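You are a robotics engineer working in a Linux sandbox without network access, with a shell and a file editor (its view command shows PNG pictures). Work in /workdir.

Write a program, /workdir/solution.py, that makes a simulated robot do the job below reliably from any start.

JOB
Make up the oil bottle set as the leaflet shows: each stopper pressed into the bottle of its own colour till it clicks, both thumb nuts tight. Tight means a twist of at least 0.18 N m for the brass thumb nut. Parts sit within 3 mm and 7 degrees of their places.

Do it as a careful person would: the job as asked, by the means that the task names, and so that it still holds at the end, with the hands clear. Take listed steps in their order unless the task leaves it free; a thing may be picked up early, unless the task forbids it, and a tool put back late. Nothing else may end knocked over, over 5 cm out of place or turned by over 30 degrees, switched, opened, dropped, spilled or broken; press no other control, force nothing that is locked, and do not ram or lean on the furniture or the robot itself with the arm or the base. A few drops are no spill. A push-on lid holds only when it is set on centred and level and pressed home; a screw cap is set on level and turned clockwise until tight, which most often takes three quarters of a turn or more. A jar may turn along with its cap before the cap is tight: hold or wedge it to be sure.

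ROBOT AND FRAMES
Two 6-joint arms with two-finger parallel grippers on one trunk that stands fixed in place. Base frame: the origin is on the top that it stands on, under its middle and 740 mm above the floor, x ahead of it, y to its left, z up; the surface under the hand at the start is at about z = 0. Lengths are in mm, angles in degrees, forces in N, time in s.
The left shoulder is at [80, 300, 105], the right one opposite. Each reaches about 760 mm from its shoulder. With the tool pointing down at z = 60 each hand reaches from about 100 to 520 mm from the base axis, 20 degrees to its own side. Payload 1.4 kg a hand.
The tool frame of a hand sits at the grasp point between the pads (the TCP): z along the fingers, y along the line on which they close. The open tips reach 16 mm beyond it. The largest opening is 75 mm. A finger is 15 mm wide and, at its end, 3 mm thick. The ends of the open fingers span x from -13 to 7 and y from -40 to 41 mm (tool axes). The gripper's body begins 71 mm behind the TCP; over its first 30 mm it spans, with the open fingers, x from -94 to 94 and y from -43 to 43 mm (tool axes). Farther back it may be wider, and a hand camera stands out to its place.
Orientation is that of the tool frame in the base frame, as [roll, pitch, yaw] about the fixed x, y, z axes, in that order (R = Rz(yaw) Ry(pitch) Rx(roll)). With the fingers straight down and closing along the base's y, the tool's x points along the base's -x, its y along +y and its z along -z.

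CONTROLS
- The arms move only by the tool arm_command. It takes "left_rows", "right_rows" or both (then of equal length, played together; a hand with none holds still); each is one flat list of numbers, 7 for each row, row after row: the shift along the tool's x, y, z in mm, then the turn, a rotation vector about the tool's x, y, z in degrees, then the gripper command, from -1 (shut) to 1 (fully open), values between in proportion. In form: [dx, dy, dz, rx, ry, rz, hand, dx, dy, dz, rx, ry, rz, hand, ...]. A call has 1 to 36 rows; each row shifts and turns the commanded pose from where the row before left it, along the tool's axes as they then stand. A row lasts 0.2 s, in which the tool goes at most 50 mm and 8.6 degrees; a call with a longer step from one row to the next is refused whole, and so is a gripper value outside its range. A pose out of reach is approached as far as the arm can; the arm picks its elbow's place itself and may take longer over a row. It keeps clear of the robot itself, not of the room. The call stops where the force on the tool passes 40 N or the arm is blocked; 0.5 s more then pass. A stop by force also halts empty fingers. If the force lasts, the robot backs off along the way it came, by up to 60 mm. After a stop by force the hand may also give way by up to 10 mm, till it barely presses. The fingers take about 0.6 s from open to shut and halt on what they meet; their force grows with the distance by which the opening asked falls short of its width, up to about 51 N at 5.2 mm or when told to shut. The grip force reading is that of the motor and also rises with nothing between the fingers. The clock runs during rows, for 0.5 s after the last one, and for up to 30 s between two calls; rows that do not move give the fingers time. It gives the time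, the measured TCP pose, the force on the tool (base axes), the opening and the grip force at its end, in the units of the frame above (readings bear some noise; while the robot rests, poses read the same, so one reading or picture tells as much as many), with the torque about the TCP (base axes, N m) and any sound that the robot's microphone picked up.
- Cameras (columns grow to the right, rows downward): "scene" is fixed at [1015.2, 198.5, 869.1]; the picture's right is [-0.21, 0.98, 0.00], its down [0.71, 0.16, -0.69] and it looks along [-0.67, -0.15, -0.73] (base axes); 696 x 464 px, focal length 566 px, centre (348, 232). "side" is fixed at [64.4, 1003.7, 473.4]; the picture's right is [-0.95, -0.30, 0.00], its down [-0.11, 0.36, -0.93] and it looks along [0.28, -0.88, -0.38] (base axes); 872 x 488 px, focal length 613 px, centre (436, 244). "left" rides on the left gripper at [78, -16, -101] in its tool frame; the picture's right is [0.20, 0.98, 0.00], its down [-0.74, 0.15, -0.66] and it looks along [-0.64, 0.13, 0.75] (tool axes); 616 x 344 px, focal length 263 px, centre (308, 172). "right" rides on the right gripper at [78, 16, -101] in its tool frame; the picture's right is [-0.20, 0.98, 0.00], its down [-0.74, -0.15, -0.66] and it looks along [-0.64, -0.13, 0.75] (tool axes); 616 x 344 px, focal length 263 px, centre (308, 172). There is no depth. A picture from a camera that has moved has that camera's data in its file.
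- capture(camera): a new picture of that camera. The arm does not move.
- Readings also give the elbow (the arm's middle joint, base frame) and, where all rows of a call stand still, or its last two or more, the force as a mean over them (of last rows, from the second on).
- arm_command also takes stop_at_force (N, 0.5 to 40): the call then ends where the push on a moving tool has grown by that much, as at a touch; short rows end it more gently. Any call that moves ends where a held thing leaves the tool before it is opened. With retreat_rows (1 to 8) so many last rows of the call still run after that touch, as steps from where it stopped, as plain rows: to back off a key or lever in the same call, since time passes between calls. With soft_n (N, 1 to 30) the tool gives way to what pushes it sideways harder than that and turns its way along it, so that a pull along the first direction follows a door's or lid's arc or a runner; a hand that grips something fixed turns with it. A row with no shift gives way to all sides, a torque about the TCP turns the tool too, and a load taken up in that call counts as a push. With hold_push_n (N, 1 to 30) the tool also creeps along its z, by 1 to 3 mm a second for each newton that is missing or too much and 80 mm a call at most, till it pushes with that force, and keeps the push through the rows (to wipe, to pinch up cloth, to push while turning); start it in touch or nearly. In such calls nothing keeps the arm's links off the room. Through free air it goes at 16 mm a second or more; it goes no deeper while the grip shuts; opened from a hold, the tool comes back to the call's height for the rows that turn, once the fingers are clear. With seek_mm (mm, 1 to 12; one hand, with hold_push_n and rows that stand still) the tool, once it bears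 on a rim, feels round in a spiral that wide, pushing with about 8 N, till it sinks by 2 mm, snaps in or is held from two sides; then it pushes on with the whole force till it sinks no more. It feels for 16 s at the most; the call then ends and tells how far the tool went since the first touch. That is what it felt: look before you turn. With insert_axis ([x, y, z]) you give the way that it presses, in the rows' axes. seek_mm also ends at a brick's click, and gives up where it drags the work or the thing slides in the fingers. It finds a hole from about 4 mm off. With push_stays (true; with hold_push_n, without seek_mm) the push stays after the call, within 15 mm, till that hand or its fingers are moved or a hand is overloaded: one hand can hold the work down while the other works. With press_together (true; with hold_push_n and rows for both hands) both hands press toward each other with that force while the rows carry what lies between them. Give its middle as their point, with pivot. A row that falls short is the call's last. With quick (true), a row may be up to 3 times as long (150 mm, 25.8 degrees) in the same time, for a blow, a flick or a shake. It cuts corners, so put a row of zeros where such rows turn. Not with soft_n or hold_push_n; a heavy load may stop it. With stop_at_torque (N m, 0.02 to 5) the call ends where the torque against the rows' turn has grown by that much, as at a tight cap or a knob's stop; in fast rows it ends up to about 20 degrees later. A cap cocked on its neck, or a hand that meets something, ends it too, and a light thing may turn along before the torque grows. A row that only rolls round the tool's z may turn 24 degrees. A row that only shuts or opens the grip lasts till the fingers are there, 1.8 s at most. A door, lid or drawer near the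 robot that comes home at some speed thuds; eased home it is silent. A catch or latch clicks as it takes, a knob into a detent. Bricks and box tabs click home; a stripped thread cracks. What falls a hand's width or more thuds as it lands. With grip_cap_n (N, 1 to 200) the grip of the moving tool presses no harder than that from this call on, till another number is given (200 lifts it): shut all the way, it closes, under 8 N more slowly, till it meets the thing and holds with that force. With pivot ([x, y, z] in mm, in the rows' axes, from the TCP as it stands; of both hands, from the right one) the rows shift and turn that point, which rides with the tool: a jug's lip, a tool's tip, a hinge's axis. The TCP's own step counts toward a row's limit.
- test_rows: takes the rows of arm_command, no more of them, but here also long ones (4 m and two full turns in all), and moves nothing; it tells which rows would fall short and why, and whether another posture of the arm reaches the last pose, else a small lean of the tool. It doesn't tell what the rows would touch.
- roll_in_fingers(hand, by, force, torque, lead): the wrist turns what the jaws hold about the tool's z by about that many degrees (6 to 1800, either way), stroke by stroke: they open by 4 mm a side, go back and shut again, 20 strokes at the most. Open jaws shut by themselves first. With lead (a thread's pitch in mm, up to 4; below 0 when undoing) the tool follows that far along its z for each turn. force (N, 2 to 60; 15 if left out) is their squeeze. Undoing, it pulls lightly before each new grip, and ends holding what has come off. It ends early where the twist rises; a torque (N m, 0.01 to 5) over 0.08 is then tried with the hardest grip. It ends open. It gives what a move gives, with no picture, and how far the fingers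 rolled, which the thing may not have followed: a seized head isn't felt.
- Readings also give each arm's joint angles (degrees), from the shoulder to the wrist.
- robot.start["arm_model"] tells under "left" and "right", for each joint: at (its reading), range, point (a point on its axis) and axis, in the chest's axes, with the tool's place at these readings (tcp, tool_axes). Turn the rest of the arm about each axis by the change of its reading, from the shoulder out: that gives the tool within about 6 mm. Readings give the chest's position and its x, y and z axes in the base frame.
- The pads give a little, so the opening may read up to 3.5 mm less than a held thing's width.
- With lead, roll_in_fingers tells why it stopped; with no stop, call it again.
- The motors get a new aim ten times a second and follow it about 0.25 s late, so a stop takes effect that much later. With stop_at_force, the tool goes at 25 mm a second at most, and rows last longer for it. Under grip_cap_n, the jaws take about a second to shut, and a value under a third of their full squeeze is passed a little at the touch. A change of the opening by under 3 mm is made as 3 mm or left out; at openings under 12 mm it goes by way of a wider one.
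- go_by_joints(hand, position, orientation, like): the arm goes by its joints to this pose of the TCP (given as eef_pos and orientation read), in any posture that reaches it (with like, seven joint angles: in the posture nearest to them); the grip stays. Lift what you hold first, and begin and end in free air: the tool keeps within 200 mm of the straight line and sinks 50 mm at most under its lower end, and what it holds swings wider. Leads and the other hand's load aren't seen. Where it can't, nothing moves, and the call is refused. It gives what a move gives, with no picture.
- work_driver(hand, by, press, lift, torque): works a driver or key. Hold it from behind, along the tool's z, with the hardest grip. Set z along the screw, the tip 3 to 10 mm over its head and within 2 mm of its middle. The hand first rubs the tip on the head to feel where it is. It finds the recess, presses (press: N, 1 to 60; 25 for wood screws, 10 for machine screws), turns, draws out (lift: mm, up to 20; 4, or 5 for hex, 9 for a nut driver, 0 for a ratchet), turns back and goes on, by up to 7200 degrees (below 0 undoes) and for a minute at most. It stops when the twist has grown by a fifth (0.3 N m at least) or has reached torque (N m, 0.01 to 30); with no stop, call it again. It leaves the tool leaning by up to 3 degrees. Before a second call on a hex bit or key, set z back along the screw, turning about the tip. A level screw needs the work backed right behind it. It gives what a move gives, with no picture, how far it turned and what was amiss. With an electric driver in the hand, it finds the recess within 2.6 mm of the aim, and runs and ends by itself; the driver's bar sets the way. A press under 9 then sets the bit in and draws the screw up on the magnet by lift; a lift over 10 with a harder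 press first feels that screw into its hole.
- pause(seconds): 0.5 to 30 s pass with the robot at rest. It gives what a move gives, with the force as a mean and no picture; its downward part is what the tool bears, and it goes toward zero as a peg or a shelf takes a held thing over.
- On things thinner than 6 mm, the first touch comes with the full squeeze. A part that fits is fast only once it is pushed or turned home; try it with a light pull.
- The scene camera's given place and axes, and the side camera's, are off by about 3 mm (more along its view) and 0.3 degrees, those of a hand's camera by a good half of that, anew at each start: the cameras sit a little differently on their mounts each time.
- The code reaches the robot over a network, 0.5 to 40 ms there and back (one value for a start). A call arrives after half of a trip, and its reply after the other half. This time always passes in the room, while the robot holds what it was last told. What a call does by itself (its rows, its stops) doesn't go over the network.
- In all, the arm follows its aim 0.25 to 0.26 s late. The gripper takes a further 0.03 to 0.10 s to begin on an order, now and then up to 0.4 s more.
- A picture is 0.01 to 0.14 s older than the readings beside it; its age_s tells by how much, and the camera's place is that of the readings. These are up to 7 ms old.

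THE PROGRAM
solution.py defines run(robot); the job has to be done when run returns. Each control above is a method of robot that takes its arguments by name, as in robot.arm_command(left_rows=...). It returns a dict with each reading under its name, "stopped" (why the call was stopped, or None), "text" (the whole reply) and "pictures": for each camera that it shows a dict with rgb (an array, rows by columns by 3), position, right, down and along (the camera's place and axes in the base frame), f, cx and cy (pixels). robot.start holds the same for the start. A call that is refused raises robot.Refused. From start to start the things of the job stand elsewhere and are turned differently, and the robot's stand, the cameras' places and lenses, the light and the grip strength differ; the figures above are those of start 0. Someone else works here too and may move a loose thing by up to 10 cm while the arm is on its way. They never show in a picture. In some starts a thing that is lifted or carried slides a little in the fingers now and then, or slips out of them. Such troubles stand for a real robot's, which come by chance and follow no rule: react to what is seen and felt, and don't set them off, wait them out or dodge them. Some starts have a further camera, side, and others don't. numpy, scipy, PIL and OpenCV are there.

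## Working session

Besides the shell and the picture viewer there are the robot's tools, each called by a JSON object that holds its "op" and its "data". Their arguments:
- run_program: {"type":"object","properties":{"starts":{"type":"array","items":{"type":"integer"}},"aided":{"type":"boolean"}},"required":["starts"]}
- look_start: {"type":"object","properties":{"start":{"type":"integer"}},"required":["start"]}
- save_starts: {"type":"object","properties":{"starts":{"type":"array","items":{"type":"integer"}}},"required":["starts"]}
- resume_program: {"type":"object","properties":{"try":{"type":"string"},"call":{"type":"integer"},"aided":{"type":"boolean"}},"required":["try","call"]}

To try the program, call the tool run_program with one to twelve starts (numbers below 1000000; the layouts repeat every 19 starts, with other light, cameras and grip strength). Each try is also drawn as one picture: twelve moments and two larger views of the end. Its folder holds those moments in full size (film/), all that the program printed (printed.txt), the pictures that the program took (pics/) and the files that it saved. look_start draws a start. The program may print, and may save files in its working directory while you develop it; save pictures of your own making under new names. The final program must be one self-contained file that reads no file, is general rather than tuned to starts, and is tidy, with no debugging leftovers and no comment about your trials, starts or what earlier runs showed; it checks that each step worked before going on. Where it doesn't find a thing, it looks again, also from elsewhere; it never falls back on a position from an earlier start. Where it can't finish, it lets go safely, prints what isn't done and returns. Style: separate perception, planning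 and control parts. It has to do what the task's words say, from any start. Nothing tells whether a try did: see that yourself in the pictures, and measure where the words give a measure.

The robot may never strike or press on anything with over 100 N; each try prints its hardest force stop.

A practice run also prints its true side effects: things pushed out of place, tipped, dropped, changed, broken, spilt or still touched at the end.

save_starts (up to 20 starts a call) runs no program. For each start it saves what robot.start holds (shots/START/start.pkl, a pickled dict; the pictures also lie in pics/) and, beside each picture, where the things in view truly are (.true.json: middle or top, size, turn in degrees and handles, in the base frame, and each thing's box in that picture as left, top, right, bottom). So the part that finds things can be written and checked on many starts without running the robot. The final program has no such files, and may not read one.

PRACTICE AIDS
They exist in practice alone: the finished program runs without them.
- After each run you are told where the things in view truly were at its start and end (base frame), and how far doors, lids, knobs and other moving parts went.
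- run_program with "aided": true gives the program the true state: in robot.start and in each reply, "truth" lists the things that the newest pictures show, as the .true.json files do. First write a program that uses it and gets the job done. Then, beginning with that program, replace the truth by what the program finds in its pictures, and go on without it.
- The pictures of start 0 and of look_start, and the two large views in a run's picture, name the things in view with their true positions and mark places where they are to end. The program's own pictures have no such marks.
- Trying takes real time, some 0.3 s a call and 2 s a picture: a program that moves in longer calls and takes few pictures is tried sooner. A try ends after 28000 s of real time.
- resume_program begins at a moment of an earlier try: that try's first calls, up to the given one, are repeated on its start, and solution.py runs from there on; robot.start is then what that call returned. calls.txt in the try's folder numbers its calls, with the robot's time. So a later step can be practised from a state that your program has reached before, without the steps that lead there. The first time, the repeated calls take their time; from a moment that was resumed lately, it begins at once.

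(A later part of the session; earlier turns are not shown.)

```bash
cd /workdir; cat -n src/e_vision.py
```

```text
     1	# ======================================================================
     2	# Perception: fitting a shape to a picture
     3	# ======================================================================
     4	def ramp(value, zero, one):
     5	    return np.clip((value - zero) / (one - zero), 0, 1)
     6	
     7	
     8	def likeness(tones, paint):
     9	    """How much tones (lightness, redness, blueness) look like a paint, from 0 to 1."""
    10	    light, red, blue = cv2.split(cv2.GaussianBlur(tones, (0, 0), 1) if paint == "white" else tones)
    11	    colour, hue = cv2.cartToPolar(red, -blue, angleInDegrees=True)
    12	    tests = {
    13	        "oak": ((colour, 0.2, 0.31), (hue, 32, 42), (hue, 78, 69), (light, -2, -1.4)),
    14	        "beech": ((colour, 0.08, 0.16), (colour + 0.15 * light, 0.45, 0.3), (hue, 30, 42),
    15	                  (hue, 78, 68)),
    16	        "brass": ((colour + 0.5 * light.clip(0), 0.3, 0.5), (hue, 61, 69), (hue, 115, 100)),
    17	        "pale": ((colour, 0.07, 0.14), (colour + 0.3 * light, 0.4, 0.3), (hue, 38, 48),
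    18	                 (hue, 85, 72), (light, -1.0, -0.4)),
    19	        "dark": ((colour, 0.16, 0.28), (hue, 12, 24), (hue, 60, 51), (light, -0.1, -0.45)),
    20	        "green": ((red, -0.06, -0.14), (blue, 0.02, -0.05)),
    21	        "blue": ((blue - red, 0.15, 0.3), (blue, 0.03, 0.12)),
    22	        "black": ((light, -0.5, -1.1), (red, -0.02, 0.07), (blue, -0.5, -0.3)),
    23	        "white": ((red, 0.015, 0.04), (colour, 0.26, 0.16), (light, -1.0, -0.5)),
    24	    }[paint]
    25	    return np.min([ramp(*test) for test in tests], 0)
    26	
    27	
    28	class Lens:
    29	    """How a camera sees points that are given in its axes."""
    30	
    31	    def __init__(self, data, blockers):
    32	        self.focal, self.centre = data["f"], np.array([data["cx"], data["cy"]]) - 0.5
    33	        self.size = np.array(np.shape(data["rgb"])[1::-1])
    34	        self.blockers, self.balls = blockers, np.zeros((0, 4))
    35	
    36	    def project(self, points):
    37	        return points[..., :2] / np.maximum(points[..., 2:], 10) * self.focal + self.centre
    38	
    39	    def rays(self, pixels):
    40	        pixels = np.asarray(pixels, float)
    41	        return np.concatenate([(pixels - self.centre) / self.focal, 0 * pixels[..., :1] + 1], -1)
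    42	
    43	    def shows(self, points):
    44	        """Which points, in the camera's axes, lie in the picture and not behind the robot."""
    45	        shown = (points[:, 2] > 25) & (np.abs(self.project(points) - self.size / 2)
    46	                                       < self.size / 2 - 4).all(1)
    47	        for solid in self.blockers:
    48	            shown[shown] = ~solid.hides(points[shown], np.zeros(3), 2.0)
    49	        sight = unit(points[shown])
    50	        along = sight @ self.balls[:, :3].T
    51	        hit = dot(self.balls[:, :3], self.balls[:, :3]) - along ** 2 < self.balls[:, 3] ** 2
    52	        shown[shown] = ~(hit & (along > 0) & (along < dot(sight, points[shown])[:, None])).any(1)
    53	        return shown
    54	
    55	
    56	class Picture(Lens):
    57	    """A camera's picture, prepared for finding edges and paints."""
    58	
    59	    def __init__(self, data, camera, blockers):
    60	        super().__init__(data, blockers)
    61	        self.camera, self.maps = camera, {}
    62	        self.rgb = np.asarray(data["rgb"], np.float32)
    63	        self.channels = self.rgb @ np.float32([[1 / 3, 0.7, -0.5], [1 / 3, 0, 1], [1 / 3, -0.7, -0.5]])
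    64	
    65	    def grain(self, thing):
    66	        """How many millimetres of a thing a pixel covers."""
    67	        return np.linalg.norm(thing.middle() - self.camera.where()[:3, 3]) / self.focal
    68	
    69	    def is_far_from(self, thing):
    70	        return self.grain(thing) > 1.1
    71	
    72	    def can_verify(self, thing):
    73	        """Whether it is a hand camera's picture, and fine enough to tell if a thing is there."""
    74	        return self.camera.parent is not None and self.grain(thing) < 1.8
    75	
    76	    def tones(self):
    77	        """Each pixel's lightness, redness and blueness against those of the table."""
    78	        if "tones" not in self.maps:
    79	            logs = np.log(cv2.GaussianBlur(self.rgb, (0, 0), 0.6) + 10)
    80	            tones = logs @ np.float32([[1 / 3, 1, 0], [1 / 3, -1, -1], [1 / 3, 0, 1]])
    81	            pixels = np.mgrid[0:self.size[0]:6, 0:self.size[1]:6].reshape(2, -1).T
    82	            pose = self.camera.where()
    83	            rays = self.rays(pixels) @ pose[:3, :3].T
    84	            ground = pose[:3, 3] - rays * pose[2, 3] / np.minimum(rays[:, 2:], -1e-3)
    85	            bare = (np.abs(ground[:, :2] - (270, 50)) < (380, 650)).all(1)
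    86	            bare[bare] = self.shows(carry(inverse(pose), ground[bare]))
    87	            self.maps["tones"] = tones - self.camera.table_tone(
    88	                tones[pixels[bare, 1], pixels[bare, 0]])
    89	        return self.maps["tones"]
    90	
    91	    def paint(self, name):
    92	        """How much each pixel looks like a paint, from 0 to 1."""
    93	        if name not in self.maps:
    94	            self.maps[name] = likeness(self.tones(), name)
    95	        return self.maps[name]
    96	
    97	    def flow(self):
    98	        """The edges' strength (up to 1) and direction, as twice their angle."""
    99	        if "flow" not in self.maps:
   100	            smooth = cv2.GaussianBlur(self.channels, (0, 0), 0.7)
   101	            gx, gy = (cv2.Sobel(smooth, cv2.CV_32F, *way, scale=1 / 8) for way in ((1, 0), (0, 1)))
   102	            xx, yy, xy = (cv2.transform(a * b, np.ones((1, 3))) for a, b in ((gx, gx), (gy, gy), (gx, gy)))
   103	            norm = xx + yy + (1.5 + 0.03 * smooth[..., 0]) ** 2
   104	            self.maps["flow"] = np.dstack([(xx - yy) / norm, 2 * xy / norm])
   105	        return self.maps["flow"]
   106	
   107	    def blurred(self, name, blur):
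   108	        if (name, blur) not in self.maps:
   109	            image = self.flow() if name == "flow" else self.paint(name)
   110	            self.maps[name, blur] = cv2.GaussianBlur(image, (0, 0), blur) if blur > 1 else image
   111	        return self.maps[name, blur]
   112	
   113	
   114	def sample(image, pixels):
   115	    """The image's values at an array of rows of pixels."""
   116	    return cv2.remap(image, pixels.astype(np.float32), None, cv2.INTER_LINEAR,
   117	                     borderMode=cv2.BORDER_REPLICATE)
   118	
   119	
   120	def unhidden(points, things):
   121	    """Which points, in a camera's axes, lie behind none of these things (kind, pose)."""
   122	    free, sight = np.ones(len(points), bool), unit(points)
   123	    for kind, pose in things:
   124	        middle = carry(pose, kind.middle)
   125	        along = sight @ middle
   126	        near = free & (middle @ middle - along ** 2 < kind.size ** 2 / 4)
   127	        near &= along - kind.size / 2 < dot(sight, points)
   128	        if near.any():
   129	            back = inverse(pose)
   130	            own = carry(back, points[near])
   131	            free[near] = ~np.any([solid.hides(own, back[:3, 3], 0.7) for solid in kind.shape.solids], 0)
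   132	    return free
   133	
   134	
   135	def thinned(items, count):
   136	    return items[np.linspace(0, len(items) - 1, min(count, len(items))).astype(int)]
   137	
   138	
   139	class Contour:
   140	    """The points on a shape's edges that a picture should show, at a pose in the camera's axes."""
   141	
   142	    def __init__(self, picture, shape, pose, others=(), most=400):
   143	        self.picture, self.pose = picture, pose
   144	        eye = inverse(pose)[:3, 3]
   145	        points, across, paints, outer = shape.outline(eye)
   146	
   147	        def exposed(keep):
   148	            near = points[keep] + unit(eye - points[keep]) * 1.5
   149	            return keep[~np.any([solid.hides(near, eye, -0.5) for solid in shape.solids], 0)]
   150	
   151	        def in_view(keep):
   152	            keep = keep[picture.shows(carry(pose, points[keep]))]
   153	            return keep[unhidden(carry(pose, points[keep]), others)]
   154	
   155	        whole = exposed(thinned(np.arange(len(points)), 2 * most))
   156	        keep = in_view(whole)
   157	        self.share = len(keep) / max(len(whole), 1)
   158	        if 5 < len(keep) < most / 4 and len(points) > 2 * most > 500:
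   159	            keep = exposed(in_view(np.arange(len(points))))
   160	        keep = thinned(keep, most)
   161	        self.points, self.across = points[keep], across[keep]
   162	        self.paints, self.outer = paints[keep], outer[keep]
   163	
   164	    def __len__(self):
   165	        return np.count_nonzero(self.paints != FAINT)
   166	
   167	    def length(self):
   168	        """Its length in the picture, in stretches of three pixels."""
   169	        return len(np.unique((self.drawn(self.pose)[0] / 3).astype(int), axis=0))
   170	
   171	    def suits(self, pose):
   172	        """Whether another pose is so like its own that the same edges show."""
   173	        return (np.abs(self.drawn(pose)[0] - self.drawn(self.pose)[0]).max() < 4
   174	                and np.abs(step_between(self.pose, pose)[:3]).max() < 6 * RAD)
   175	
   176	    def absorb(self, other, pose):
   177	        """Adds the points of another contour, which has this pose in the first one's axes."""
   178	        self.points = np.vstack([self.points, carry(pose, other.points)])
   179	        self.across = np.vstack([self.across, other.across @ pose[:3, :3].T])
   180	        self.paints, self.outer = np.r_[self.paints, other.paints], np.r_[self.outer, other.outer]
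   181	
   182	    def drawn(self, pose, pick=slice(None)):
   183	        """The pixels of the points and the edges' normals there, at one pose or at many."""
   184	        across = self.across[pick] @ np.swapaxes(pose[..., :2, :3], -1, -2)
   185	        return self.picture.project(carry(pose, self.points[pick])), unit(across)
   186	
   187	    def slopes(self, pose):
   188	        """How far each pixel moves, in its two axes, for a step of the pose."""
   189	        seen = carry(pose, self.points)
   190	        lens = np.zeros((len(seen), 2, 3))
   191	        lens[:, 0, 0] = lens[:, 1, 1] = 1
   192	        lens[:, :, 2] = -seen[:, :2] / seen[:, 2:]
   193	        lens = lens * (self.picture.focal / seen[:, 2, None, None]) @ pose[:3, :3]
   194	        return np.concatenate([np.cross(self.points[:, None], lens), lens], 2)
   195	
   196	    def scores(self, poses, blur, most=90):
   197	        """How well the edges and paints agree with the picture at each pose."""
   198	        pick = thinned(np.flatnonzero(self.paints != FAINT), most)
   199	        pixels, normals = self.drawn(poses, pick)
   200	        flow = sample(self.picture.blurred("flow", blur), pixels)
   201	        nx, ny = normals[..., 0], normals[..., 1]
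   202	        score = (flow[..., 0] * (nx * nx - ny * ny) + flow[..., 1] * 2 * nx * ny) * blur ** 0.6
   203	        for paint in set(self.paints[pick]) - {CREASE}:
   204	            image, mine = self.picture.blurred(PAINTS[paint], blur), self.paints[pick] == paint
   205	            aside = normals[:, mine] * (0.8 + blur * 0.7)
   206	            score[:, mine] += 0.7 * (sample(image, pixels[:, mine] - aside) - 0.6
   207	                                     * self.outer[pick][mine] * sample(image, pixels[:, mine] + aside))
   208	        return score.mean(1)
   209	
   210	    def offsets(self, pose, reach):
   211	        """How far along its normal each point's nearest edge lies, and how clear that is."""
   212	        pixels, normals = self.drawn(pose)
   213	        steps = np.arange(-reach - 1.5, reach + 1.51, 0.5)
   214	        line = pixels[:, None] + normals[:, None] * steps[:, None]
   215	        along = normals[:, None, ::-1] * (1, -1)
   216	        values = sum(sample(self.picture.channels, line + along * k) for k in (-1, 0, 1)) / 3
   217	        rise = np.linalg.norm(values[:, 4:] + values[:, 3:-1] - values[:, 1:-3] - values[:, :-4],
   218	                              axis=2) / 2
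   219	        clear = (rise / (0.04 * values[:, 2:-2, 0] + 2.5))[:, 1:-1]
   220	        steps = steps[3:-3]
   221	        clear = (clear > 0.8) * clear ** 2 / (clear ** 2 + 4)
   222	        clear *= (rise[:, 1:-1] >= rise[:, :-2]) & (rise[:, 1:-1] > rise[:, 2:])
   223	        best = (clear * np.exp(-(steps / reach) ** 2 * 1.4)).argmax(1)
   224	        rows = np.arange(len(best))
   225	        before, peak, after = (rise[rows, best + k] for k in range(3))
   226	        fine = 0.25 * (before - after) / np.minimum(before - 2 * peak + after, -1e-6)
   227	        return steps[best] + np.clip(fine, -0.5, 0.5), clear[rows, best]
   228	
   229	
   230	def root_of(covariance):
   231	    values, vectors = np.linalg.eigh(covariance)
   232	    return vectors * np.sqrt(np.maximum(values, 0))
   233	
   234	
   235	def search(contour, pose, covariance, effort=1200):
   236	    """The best-scoring pose within the uncertainty about a pose, coarse to fine; and its score."""
   237	    root = root_of(covariance)
   238	    moves = contour.slopes(pose) @ root
   239	    sizes, ways = np.linalg.eigh(np.einsum("nai,naj->ij", moves, moves) / len(moves))
   240	    sizes, root = np.sqrt(np.maximum(sizes, 1e-9)), root @ ways
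   241	    blur = 1
   242	    while blur < 16 and np.prod(np.maximum(1, 2.2 * sizes / blur)) > effort:
   243	        blur *= 2
   244	    random = np.random.default_rng(0)
   245	    count = int(np.clip(3 * np.prod(np.maximum(1, 2.2 * sizes / blur)), 40, effort))
   246	    tries = random.normal(size=(count, 6)) * 1.35 * (sizes > 0.3 * blur)
   247	    tries[0] = 0
   248	    for blur in [b for b in (16, 8, 4, 2, 1) if b <= blur] + [1]:
   249	        steps = tries @ root.T
   250	        poses = pose @ frame(rot(steps[:, :3]), steps[:, 3:])
   251	        scores = contour.scores(poses, blur)
   252	        best = np.argsort(0.006 * dot(tries, tries) - scores)[:8]
   253	        found = poses[best[0]], scores[best[0]]
   254	        jitter = random.normal(size=(effort // 50, 8, 6)) * np.minimum(0.7, 0.6 * blur / sizes)
   255	        jitter[0] = 0
   256	        tries = (tries[best] + jitter).reshape(-1, 6)
   257	    return found
   258	
   259	
   260	class Fit:
   261	    """A contour's pose, drawn onto the picture's edges from a start, under a prior.
   262	
   263	    Blur and shading make a silhouette look a little too wide or too narrow, which is not to be
   264	    taken for nearness; so its swelling, in pixels, is fitted along."""
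   265	
   266	    def __init__(self, contour, start, prior, covariance, reaches=(3, 2.5, 2)):
   267	        self.contour, self.pose, self.length = contour, start, contour.length()
   268	        scale = contour.picture.focal / np.linalg.norm(carry(start, contour.points.mean(0)))
   269	        swelling = 0.2 ** 2 + (0.05 * scale) ** 2
   270	        doubt = block_diag(covariance, swelling)
   271	        for reach in reaches:
   272	            offsets, clear = contour.offsets(self.pose, reach)
   273	            pixels, normals = contour.drawn(self.pose)
   274	            slopes = np.c_[np.einsum("na,nai->ni", normals, contour.slopes(self.pose)), contour.outer]
   275	            trust = np.sqrt(20 * self.length) / len(pixels) / (0.25 * reach) ** 2
   276	            away, step = np.r_[step_between(self.pose, prior), 0], np.zeros(7)
   277	            for _ in range(4):
   278	                weights = trust * clear / (1 + ((offsets - slopes @ step) / (0.25 * reach)) ** 2)
   279	                information, pull = (slopes.T * weights) @ slopes, (slopes.T * weights) @ offsets
   280	                step = away + doubt @ np.linalg.solve(np.eye(7) + information @ doubt,
   281	                                                      pull - information @ away)
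   282	            self.pose = nudged(self.pose, step[:6])
   283	        share = information[:6, 6] / (information[6, 6] + 1 / swelling)
   284	        self.information = information[:6, :6] - np.outer(share, information[6, :6])
   285	        self.pull = pull[:6] - share * pull[6] - self.information @ step[:6]
   286	        matches = (np.abs(offsets - slopes @ step) < 0.9) * np.minimum(2.5 * clear, 1)
   287	        self.matched = matches[contour.paints != FAINT].mean()
   288	        away = step_between(self.pose, prior)
   289	        self.surprise = away @ np.linalg.solve(covariance + spread(0.1, 0.2), away)
   290	
   291	    def merit(self):
   292	        return self.matched - 0.006 * self.surprise
   293	
   294	    def painted(self):
   295	        """How much of what lies just inside the contour has the right paint."""
   296	        contour = self.contour
   297	        pixels, normals = contour.drawn(self.pose)
   298	        inside = [sample(contour.picture.paint(PAINTS[paint]),
   299	                         (pixels - 1.5 * normals)[None, contour.paints == paint])[0]
   300	                  for paint in set(contour.paints) - {CREASE, FAINT}]
   301	        return min([part.mean() for part in inside if len(part) > 0.2 * len(contour)], default=0)
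   302	
   303	    def measurement(self, scale=0.0):
   304	        """The pose, information and pull for the filter, less what the shapes may be off, in their
   305	        places and by so much of their size."""
   306	        sight = np.r_[np.zeros(3), self.contour.points.mean(0) - inverse(self.pose)[:3, 3]]
   307	        doubt = spread(0.1, 0.15) + np.outer(sight, sight) * scale ** 2
   308	        soften = np.linalg.inv(np.eye(6) + self.information @ doubt)
   309	        return self.pose, soften @ self.information, soften @ self.pull
   310	
   311	
   312	class Camera(Node):
   313	    """A camera that is fixed in the room or rides on an arm."""
   314	
   315	    def __init__(self, belief, data, arm=None):
   316	        axes = np.array([data["right"], data["down"], data["along"]]).T
   317	        pose = frame(Rotation.from_matrix(axes).as_matrix(), data["position"])
   318	        if arm:
   319	            super().__init__(belief, arm, inverse(arm.reading) @ pose, spread(0.2, 1.8))
   320	        else:
   321	            super().__init__(belief, None, pose, spread(0.35, (3, 3, 6)))
   322	        self.data, self.tones = data, []
   323	
   324	    def blockers(self, opening):
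   325	        back = inverse(self.pose)
   326	        return [Solid(carry(back, solid.points)) for solid in gripper_solids(opening)]
   327	
   328	    def lens(self, opening=None):
   329	        return Lens(self.data, self.blockers(opening) if self.parent else [])
   330	
   331	    def develop(self, data):
   332	        return Picture(data, self, self.blockers(self.parent.opening) if self.parent else [])
   333	
   334	    def table_tone(self, tones):
   335	        """The table's tone in a picture, from pixels that look at it or at things on it."""
   336	        usual = np.median(self.tones, 0) if self.tones else np.zeros(3)
   337	        grey = tones[np.abs(tones[:, 1:] - usual[1:]).max(1) < (0.08 if self.tones else 0.22)]
   338	        if len(grey) > 150:
   339	            self.tones.append(np.r_[np.percentile(grey[:, 0], 60), np.median(grey[:, 1:], 0)])
   340	            return np.float32(self.tones[-1])
   341	        return np.float32(usual if self.tones else (4.8, 0, 0))
```

```bash
cd /workdir; cat -n src/f_world.py | sed -n 1,400p
```

```text
     1	# ======================================================================
     2	# Perception: finding and following the things
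     3	# ======================================================================
     4	TABLE_LOW, TABLE_HIGH = np.array([-80, -760]), np.array([640, 760])
     5	GROUND = np.mgrid[-60:661:20, -680:681:20, 8:9].reshape(3, -1).T
     6	PADS = (0, 0, 6)
     7	MAST = chain_of_balls((0, 0, 20), (0, 0, 700), 22, 32) + np.outer(np.arange(22) < 3, (0, 0, 0, 24))
     8	
     9	
    10	class Thing(Node):
    11	    """A thing on the table.
    12	
    13	    found, met: whether it is known where it is, and whether that was known at some time.
    14	    sure, checks: whether it has been seen there from near, and how often that was tried.
    15	    freedom: the covariance of the way that it can be nudged.
    16	    leeway: how many times that a seat or the fingers allow.
    17	    fumbles: the arms that failed at it, each with the pose of its tool."""
    18	
    19	    def __init__(self, belief, name):
    20	        super().__init__(belief, None, np.eye(4), np.zeros((6, 6)))
    21	        self.name, self.kind = name, KINDS[name]
    22	        self.found = self.met = self.sure = self.fell = False
    23	        self.credit = self.checks = self.leeway = self.bumps = 0
    24	        self.freedom, self.fumbles = np.zeros((6, 6)), []
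    25	
    26	    def middle(self):
    27	        return carry(self.where(), self.kind.middle)
    28	
    29	    def carriers(self):
    30	        """The things that it rests on or in, from the lowest up."""
    31	        return self.parent.carriers() + [self.parent] if isinstance(self.parent, Thing) else []
    32	
    33	    def points(self):
    34	        """Some points all over it, in the room."""
    35	        return carry(self.where(), (3 * self.kind.bounds + self.kind.middle) / 4)
    36	
    37	    def telling(self, covariance):
    38	        """A covariance without the spin that doesn't show on a round thing."""
    39	        shows = np.array([1, 1, self.kind.turns < 24, 1, 1, 1])
    40	        return covariance * np.outer(shows, shows)
    41	
    42	    def theories(self, nudges):
    43	        """What may have become of it: by how many mm it was nudged, how it turned in its own axes
    44	        (or None), and the covariance of that turn."""
    45	        theories = [(nudge, None, 0) for nudge in nudges]
    46	        if self.kind.turns == 4 and self.where()[2, 2] > 0.7 and not self.carriers() and nudges[-1]:
    47	            theories += [(nudges[-1] / 2, turn(2, angle * RAD), spread((0, 0, 7), 0))
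    48	                         for angle in (15, -15, 30, -30, 45)]
    49	        if self.kind.turns == 24 and isinstance(self.parent, Arm) and nudges[-1]:
    50	            pads = inverse(self.pose) @ shift(*PADS)
    51	            theories += [(0.7, pads @ turn(1, angle * RAD) @ inverse(pads),
    52	                          about(PADS, spread((0, 5, 0), (0.7, 0, 0.7)), self.pose))
    53	                         for angle in (12, -12, 24, -24)]
    54	        return theories
    55	
    56	    def put(self, parent, pose, covariance, freedom, leeway=10):
    57	        self.belief.reset(self, parent, pose, self.telling(covariance))
    58	        self.found = self.met = self.sure = True
    59	        self.credit, self.freedom, self.leeway, self.bumps = 1.0, self.telling(freedom), leeway, 0
    60	
    61	
    62	def is_loose(thing):
    63	    """Whether a thing is one of the parts that may stand anywhere on the table."""
    64	    return thing.name.split()[-1] in ("bottle", "collar", "nut", "stopper")
    65	
    66	
    67	def level_spread(pose, degrees, millimetres):
    68	    """A covariance in a pose's axes, from standard deviations along those of the room."""
    69	    back = adjoint(frame(pose[:3, :3].T))
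    70	    return back @ spread(np.array(degrees), np.array(millimetres)) @ back.T
    71	
    72	
    73	def sliding(pose, degrees=1.0, millimetres=1.0):
    74	    return level_spread(pose, (0, 0, degrees), (millimetres, millimetres, 0))
    75	
    76	
    77	def about(point, covariance, pose):
    78	    """A covariance of steps about a point in the tool's axes, in the axes of a held thing."""
    79	    change = adjoint(inverse(pose) @ shift(*point))
    80	    return change @ covariance @ change.T
    81	
    82	
    83	def on_ground(kind, places, near=None):
    84	    """Which places lie where a kind of thing may stand, or else near a place (x, y, radius)."""
    85	    if near:
    86	        return np.linalg.norm(places[..., :2] - near[:2], axis=-1) < near[2]
    87	    far = TABLE_HIGH + (230 if kind is KINDS["leaflet"] else 0, 0)
    88	    return ((places[..., :2] > TABLE_LOW) & (places[..., :2] < far)).all(-1)
    89	
    90	
    91	def is_off_robot(places):
    92	    """Which places on the table lie clear of the mast and of the arms' feet."""
    93	    x, y = places[..., 0], places[..., 1]
    94	    return (np.hypot(x, y) > 60) & ((np.abs(x - 60) > 50) | (np.abs(np.abs(y) - 300) > 100))
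    95	
    96	
    97	class World:
    98	    """The robot's picture of its table."""
    99	
   100	    def __init__(self, robot):
   101	        self.robot, self.belief = robot, Belief()
   102	        self.arms = {name: Arm(self.belief, name, robot.start) for name in SIDES}
   103	        self.cameras = {name: Camera(self.belief, data, self.arms.get(name))
   104	                        for name, data in robot.start["pictures"].items()}
   105	        names = ["caddy", "rack", "rest", "block", "leaflet", "pale divider", "dark divider", "handle",
   106	                 *[colour + " bottle" for colour in COLOURS], *["collar"] * 4, *["nut"] * 2,
   107	                 *[colour + " stopper" for colour in COLOURS]]
   108	        self.things = [Thing(self.belief, name) for name in names]
   109	        self.pictures_taken, self.pictures, self.blanks = 0, [], []
   110	        self.coverage = np.zeros(len(GROUND))
   111	
   112	    def __getitem__(self, name):
   113	        return self.named(name)[0]
   114	
   115	    def named(self, name):
   116	        return [thing for thing in self.things if thing.name == name]
   117	
   118	    def known(self):
   119	        return [thing for thing in self.things
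   120	                if thing.found and all(carrier.found for carrier in thing.carriers())]
   121	
   122	    def riders(self, thing):
   123	        return [other for other in self.things if other.found and thing in other.carriers()]
   124	
   125	    def partner(self, arm):
   126	        return next(other for other in self.arms.values() if other is not arm)
   127	
   128	    def read(self, readings):
   129	        for arm in self.arms.values():
   130	            arm.read(readings)
   131	
   132	    def fence(self):
   133	        """The corners of the ground that the arms stay over: a little more than the things surely
   134	        take up, as a wall may stand beside them."""
   135	        things = [thing for thing in self.known() if thing.name != "leaflet"]
   136	        places = [(580, -300), (0, 0)] + [thing.middle()[:2] for thing in things if thing.sure]
   137	        low, high = np.min(places, 0), np.max(places, 0)
   138	        centre = (low[1] + max([0] + [thing.middle()[1] for thing in things])) / 2
   139	        return (-220, min(low[1] - 130, centre - 590)), (high[0] + 70, max(high[1], 600) + 150)
   140	
   141	    def robot_balls(self, arm, joints=None):
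   142	        middles, radii = arm_balls(arm.side, arm.bent(arm.joints if joints is None else joints),
   143	                                   hand_balls(arm.side, round(arm.opening)))
   144	        return np.c_[middles, radii]
   145	
   146	    def photograph(self, name):
   147	        camera = self.cameras[name]
   148	        picture = camera.develop(self.robot.capture(camera=name)["pictures"][name])
   149	        balls = np.vstack([MAST] + [self.robot_balls(arm)[:LINK_COUNT - 4 if arm is camera.parent else None]
   150	                                    for arm in self.arms.values()])
   151	        picture.balls = np.c_[carry(inverse(camera.where()), balls[:, :3]), 0.85 * balls[:, 3]]
   152	        self.pictures_taken += 1
   153	        return picture
   154	
   155	    def faces(self, name, thing, reach=np.inf):
   156	        """Whether a thing lies within a camera's picture, and no farther off than so much."""
   157	        camera = self.cameras[name]
   158	        points = carry(inverse(camera.where()), thing.points())
   159	        return Lens(camera.data, []).shows(points).any() and np.linalg.norm(points.mean(0)) < reach
   160	
   161	    def scenery(self, picture, but=()):
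   162	        """The kinds of the known things and their poses in a picture's axes."""
   163	        back = inverse(picture.camera.where())
   164	        return [(thing.kind, back @ thing.where()) for thing in self.known() if thing not in but]
   165	
   166	    def register(self, picture):
   167	        """Brings a poorly known camera pose near the truth by all known things at once."""
   168	        pose, covariance = self.belief.expect(None, picture.camera)
   169	        if np.trace(covariance[:3, :3]) < (0.9 * RAD) ** 2:
   170	            return
   171	        seen = self.scenery(picture)
   172	        whole = Contour(picture, KINDS["nut"].shape, shift(z=-100))
   173	        for thing, (kind, place) in zip(self.known(), seen):
   174	            others = [other for other in seen if other[1] is not place]
   175	            whole.absorb(Contour(picture, kind.shape, place, others, int(kind.size / 2)), place)
   176	        if len(whole) > 80:
   177	            found, score = search(whole, np.eye(4), covariance, 3000)
   178	            fit = Fit(whole, found, np.eye(4), covariance, (5, 4, 3))
   179	            if score > 0.35:
   180	                step = step_between(fit.pose, np.eye(4))
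   181	                rough = fit.information / 30
   182	                self.belief.observe(None, picture.camera, nudged(pose, step), rough)
   183	
   184	    def contour(self, picture, thing, pose):
   185	        """What a picture should show of a thing at a pose in the camera's axes."""
   186	        riders, change = self.riders(thing), pose @ inverse(thing.where())
   187	        others = [(rider.kind, change @ rider.where()) for rider in riders]
   188	        return Contour(picture, thing.kind.shape, pose, others + self.scenery(picture, [thing, *riders]))
   189	
   190	    def view_of(self, picture, thing):
   191	        """A thing's contour where it is expected, or None if the picture shows too little of it."""
   192	        contour = self.contour(picture, thing, self.belief.between(picture.camera, thing)[0])
   193	        if len(contour) < 20:
   194	            return None
   195	        close = np.linalg.norm(carry(contour.pose, contour.points), axis=1).min() < 170
   196	        return contour if contour.share > 0.12 or close and thing.name == "caddy" else None
   197	
   198	    def measure(self, contour, thing, nudge):
   199	        """Fits a thing to a picture and takes that in.  Gives the fit, or None if it is poor."""
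   200	        picture = contour.picture
   201	        pose, covariance = self.belief.expect(picture.camera, thing)
   202	        if not contour.suits(pose):
   203	            contour = self.contour(picture, thing, pose)
   204	        if len(contour) >= 20:
   205	            start = search(contour, pose, covariance, 1200 + int(60 * nudge))[0]
   206	            if not contour.suits(start):
   207	                contour = self.contour(picture, thing, start)
   208	        if len(contour) < 20:
   209	            return None
   210	        fit = Fit(contour, start, pose, covariance)
   211	        if fit.merit() < 0.5 or fit.length < 9 + nudge or fit.painted() < 0.15:
   212	            return None
   213	        thing.sure |= picture.can_verify(thing) and contour.share > 0.3
   214	        held = thing.parent is not None and thing.parent is picture.camera.parent
   215	        self.belief.observe(picture.camera, thing, *fit.measurement(0.02 * held))
   216	        return fit
   217	
   218	    def follow(self, pictures, thing, nudges=(0, 3)):
   219	        """Fits a known thing to pictures of one moment, if need be allowing that it was nudged by
   220	        some mm.  For each picture it gives the fit, False where the thing doesn't show as it
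   221	        should, or None without a good view."""
   222	        views = [view for view in (self.view_of(picture, thing) for picture in pictures) if view]
   223	        verdicts = dict.fromkeys(pictures)
   224	        if isinstance(thing.parent, Arm):
   225	            views.sort(key=lambda view: (view.picture.is_far_from(thing),
   226	                                         view.picture.camera.parent is thing.parent))
   227	        if not views:
   228	            return verdicts
   229	        share, weights = max(view.share for view in views), np.sqrt([view.length() for view in views])
   230	        weights /= weights.sum()
   231	        leeway = np.inf if thing.parent is None else thing.leeway
   232	        if thing.parent and all(view.picture.is_far_from(thing) for view in views):
   233	            leeway = 0
   234	        nudges = sorted({min(nudge, leeway, np.inf if share > 0.12 else 2) for nudge in nudges})
   235	        inertia = 0.12 * weights.max() ** 2 * bool(thing.parent or share < 0.3)
   236	        faith = 0.3 if thing.bumps > 1 else 1
   237	        best = before = self.belief.snapshot()
   238	        merit, found = 0.5, [None] * len(views)
   239	        for nudge, change, looseness in thing.theories(nudges):
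   240	            cost = faith * (0.06 * np.log1p(nudge) + 0.05 * (change is not None) + inertia * bool(nudge))
   241	            if merit + cost > 0.9 or merit > 0.9 - faith * (0.12 + inertia):
   242	                continue
   243	            if change is not None:
   244	                self.belief.recast(thing, change)
   245	            self.belief.loosen(thing, thing.freedom * (nudge ** 2 + 0.003) + looseness)
   246	            fits = [self.measure(view, thing, nudge) for view in views]
   247	            worth = weights @ [fit.merit() if fit else 0.35 for fit in fits] - cost
   248	            if any(fits) and (worth > merit or not cost):
   249	                best, merit, found = self.belief.snapshot(), max(worth, merit), fits
   250	            self.belief.restore(before)
   251	        self.belief.restore(best)
   252	        for view, fit in zip(views, found):
   253	            verdicts[view.picture] = fit or (False if view.share > 0.45 else None)
   254	        return verdicts
   255	
   256	    def steady(self, picture, but, count):
   257	        """Steadies a camera's pose by some large things that stand in its picture."""
   258	        self.register(picture)
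   259	        back, sizes = inverse(picture.camera.where()), {}
   260	        for thing in self.known():
   261	            points = carry(back @ thing.where(), (thing.kind.bounds + thing.kind.middle) / 2)
   262	            if thing not in but and thing.parent is None and thing.name != "leaflet":
   263	                sizes[thing] = picture.shows(points).mean() * thing.kind.size / np.linalg.norm(points[0])
   264	        marks = [thing for thing in sorted(sizes, key=sizes.get, reverse=True) if sizes[thing] > 0.1]
   265	        fits = [self.follow([picture], thing, (0,))[picture] for thing in marks[:count]]
   266	        if False in fits and not any(fits):
   267	            self.reorient(picture, marks[:3], 2)
   268	
   269	    def reorient(self, picture, things, needed):
   270	        """Fits things that don't show as they should, allowing that a hand's camera lies farther
   271	        off than was thought.  Gives the first one's fit, or False if too few of them fit well."""
   272	        arm, before = picture.camera.parent, self.belief.snapshot()
   273	        if arm and len(things) >= needed:
   274	            self.belief.loosen(arm, 0.15 * arm.prior)
   275	            self.register(picture)
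   276	            fits = [self.follow([picture], thing, (0,))[picture] for thing in things]
   277	            say("reorient", arm.name, [(thing.name, fit and round(fit.matched, 2)) for thing, fit in zip(things, fits)])
   278	            if sum(bool(fit) and fit.matched > 0.72 for fit in fits) >= needed:
   279	                return fits[0]
   280	            self.belief.restore(before)
   281	        return False
   282	
   283	    def look(self, names, *focus, extras=2, nudges=(0, 3)):
   284	        """Takes pictures with these cameras and follows some things in them.  Gives for each thing
   285	        its best fit, False if it is missing, or None if no camera has a good view of it."""
   286	        self.pictures, verdicts = [self.photograph(name) for name in names], {}
   287	        for picture in self.pictures:
   288	            self.steady(picture, focus, extras)
   289	        for thing in focus:
   290	            base = verdicts.get((thing.carriers() or [None])[0], dict.fromkeys(self.pictures, True))
   291	            verdicts[thing] = self.follow(
   292	                [picture for picture, fit in base.items()
   293	                 if fit or fit is None and not picture.is_far_from(thing)], thing, nudges)
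   294	            for picture, fit in verdicts[thing].items():
   295	                if fit is False and thing.parent is None and any(verdicts[thing].values()):
   296	                    verdicts[thing][picture] = self.reorient(picture, [thing], 1)
   297	        self.verdicts = verdicts
   298	        return [max(fits.values(), key=lambda fit: fit.matched if fit else -(fit is None), default=None)
   299	                for fits in verdicts.values()]
   300	
   301	    def guesses(self, picture, kind, shape, rest, near):
   302	        """Poses, in the room, at which a kind of thing roughly matches a picture; best first."""
   303	        camera, (mark, paint) = picture.camera.where(), kind.mark
   304	        blur = 2 if kind.size < 100 else 4
   305	        pixels = np.argwhere(picture.blurred(paint, blur)[::blur + 1, ::blur + 1].T > 0.2) * (blur + 1)
   306	        rays = picture.rays(pixels) @ camera[:3, :3].T
   307	        mark = carry(rest, mark)
   308	        places = camera[:3, 3] + rays * (mark[2] - camera[2, 3]) / np.minimum(rays[:, 2:], -1e-3)
   309	        keep = on_ground(kind, places, near)
   310	        back, others = inverse(camera), self.scenery(picture)
   311	        keep[keep] = picture.shows(carry(back, places[keep]))
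   312	        keep[keep] = unhidden(carry(back, places[keep]), others)
   313	        places, tiles = places[keep], pixels[keep] // (24 * blur) @ (1, 100)
   314	        yaws = np.arange(0, kind.period(rest), 30 if blur == 2 else 12) * RAD
   315	        if kind is KINDS["leaflet"]:
   316	            yaws = np.arange(-126, -50, 6) * RAD
   317	        found = []
   318	        for tile in np.unique(tiles):
   319	            best = (0.15, None)
   320	            for yaw in yaws:
   321	                poses = moved(turn(2, yaw) @ moved(rest, -mark), places[tiles == tile])
   322	                contour = Contour(picture, shape, back @ poses[len(poses) // 2], most=50)
   323	                if contour.share > 0.3:
   324	                    scores = contour.scores(back @ poses, blur) * contour.share ** 0.3
   325	                    best = max(best, (scores.max(), poses[scores.argmax()]), key=lambda item: item[0])
   326	            if best[1] is not None:
   327	                found.append(best)
   328	        return [pose for _, pose in sorted(found, key=lambda item: -item[0])]
   329	
   330	    def find(self, picture, name, near=None):
   331	        """Looks over a picture, or near a place (x, y, radius), for the missing things of a name."""
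   332	        missing, kind = [thing for thing in self.named(name) if not thing.found], KINDS[name]
   333	        if not missing:
   334	            return
   335	        camera, doubt = self.belief.expect(None, picture.camera)
   336	        shape, fits = kind.shape if missing[0].met else kind.loaded, []
   337	        riders = [(rider.kind, inverse(missing[0].where()) @ rider.where())
   338	                  for rider in self.riders(missing[0])]
   339	        upset = any(thing.fell or thing.met and not near for thing in missing)
   340	        for rest, odds in zip(kind.rests if upset else kind.rests[:1], (1, 0.92)):
   341	            for guess in self.guesses(picture, kind, shape, rest, near)[:len(missing) + 3]:
   342	                pose = inverse(camera) @ guess
   343	                back = adjoint(inverse(pose))
   344	                wide = sliding(guess, 10 if kind.size < 100 else 5, 6) + back @ doubt @ back.T
   345	                start = search(Contour(picture, shape, pose), pose, wide)[0]
   346	                others = self.scenery(picture) + [(rider, start @ place) for rider, place in riders]
   347	                contour = Contour(picture, shape, start, others)
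   348	                if len(contour) > 20 and contour.share > (0.2 if riders else 0.35):
   349	                    fit = Fit(contour, start, pose, wide)
   350	                    score = contour.scores(fit.pose[None], 1)[0]
   351	                    if fit.matched > 0.6 and fit.painted() > 0.35 and score > 0.5 and fit.length > 10:
   352	                        fits.append((odds * score * contour.share ** 0.3, guess, fit))
   353	        for _, guess, fit in sorted(fits, key=lambda item: -item[0]):
   354	            place = camera @ fit.pose
   355	            refuted = fit.pose[2, 3] > 470 and any(
   356	                blank == name and np.linalg.norm(place[:2, 3] - at[:2]) < 18 for blank, at in self.blanks)
   357	            if (missing and not refuted and self.is_vacant(kind, place)
   358	                    and (near or on_ground(kind, place[:3, 3]))):
   359	                missing.sort(key=lambda thing: np.linalg.norm(thing.middle() - place[:3, 3]))
   360	                self.admit(missing.pop(0), guess, picture, fit)
   361	
   362	    def is_vacant(self, kind, pose):
   363	        points = carry(pose, np.vstack([kind.middles, (kind.bounds + kind.middle) / 2]))
   364	        points = np.vstack([points, (*carry(pose, kind.middle)[:2], 4)])
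   365	        return (is_off_robot(pose[:3, 3])
   366	                and all(thing.kind.distance(carry(inverse(thing.where()), points)).min() > -1
   367	                        for thing in self.known()))
   368	
   369	    def admit(self, thing, guess, picture, fit):
   370	        """Takes a thing that was found, and what it carries, into the filter."""
   371	        tipped, before, met = guess[2, 2] < 0.99, thing.where(), thing.met
   372	        doubt = level_spread(guess, 0.5 if tipped else 0.05, 0.3 if tipped else 0.05)
   373	        thing.put(None, guess, sliding(guess, 30, 50) + doubt, sliding(guess, 50 / thing.kind.size))
   374	        self.belief.observe(picture.camera, thing, *fit.measurement())
   375	        thing.sure, thing.checks = picture.can_verify(thing), 0
   376	        if met and thing.kind.turns == 2 and dot(before[:3, 0], thing.pose[:3, 0]) < 0:
   377	            self.belief.recast(thing, turn(2, np.pi))
   378	        for name, at in () if met else thing.kind.carries:
   379	            self[name].put(thing, shift(*at), spread((1.5, 0.1, 0.4), (0.8, 0.6, 0.2)),
   380	                           spread((1, 0.1, 0.3), (1, 0.5, 0.1)))
   381	
   382	    def lose(self, thing):
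   383	        """Notes that a thing isn't where it was taken to be; it stays an obstacle on the table."""
   384	        thing.found, thing.fell = False, thing.fell or thing.parent is not None
   385	        self.belief.hand_over(thing, None)
   386	        if thing.fell:
   387	            thing.pose = moved(thing.pose, -UP * carry(thing.pose, thing.kind.bounds)[:, 2].min())
   388	        self.coverage *= ramp(np.linalg.norm(GROUND - thing.middle(), axis=1), 120, 400)
   389	
   390	    def refute(self, thing):
   391	        """Gives up a thing whose place is bare; pictures from afar won't put it there again."""
   392	        self.blanks.append((thing.name, thing.where()[:3, 3]))
   393	        self.lose(thing)
   394	        thing.met = thing.sure or not is_loose(thing)
   395	
   396	    def note_grasp(self, arm, thing, hold):
   397	        """Notes that the fingers centre a thing and turn it square to them as they shut."""
   398	        before, thing.fell = self.belief.between(arm, thing)[0], False
   399	        spins = thing.kind.turns > 2 and abs(hold[2, 1]) < 0.5
   400	        if spins:
```

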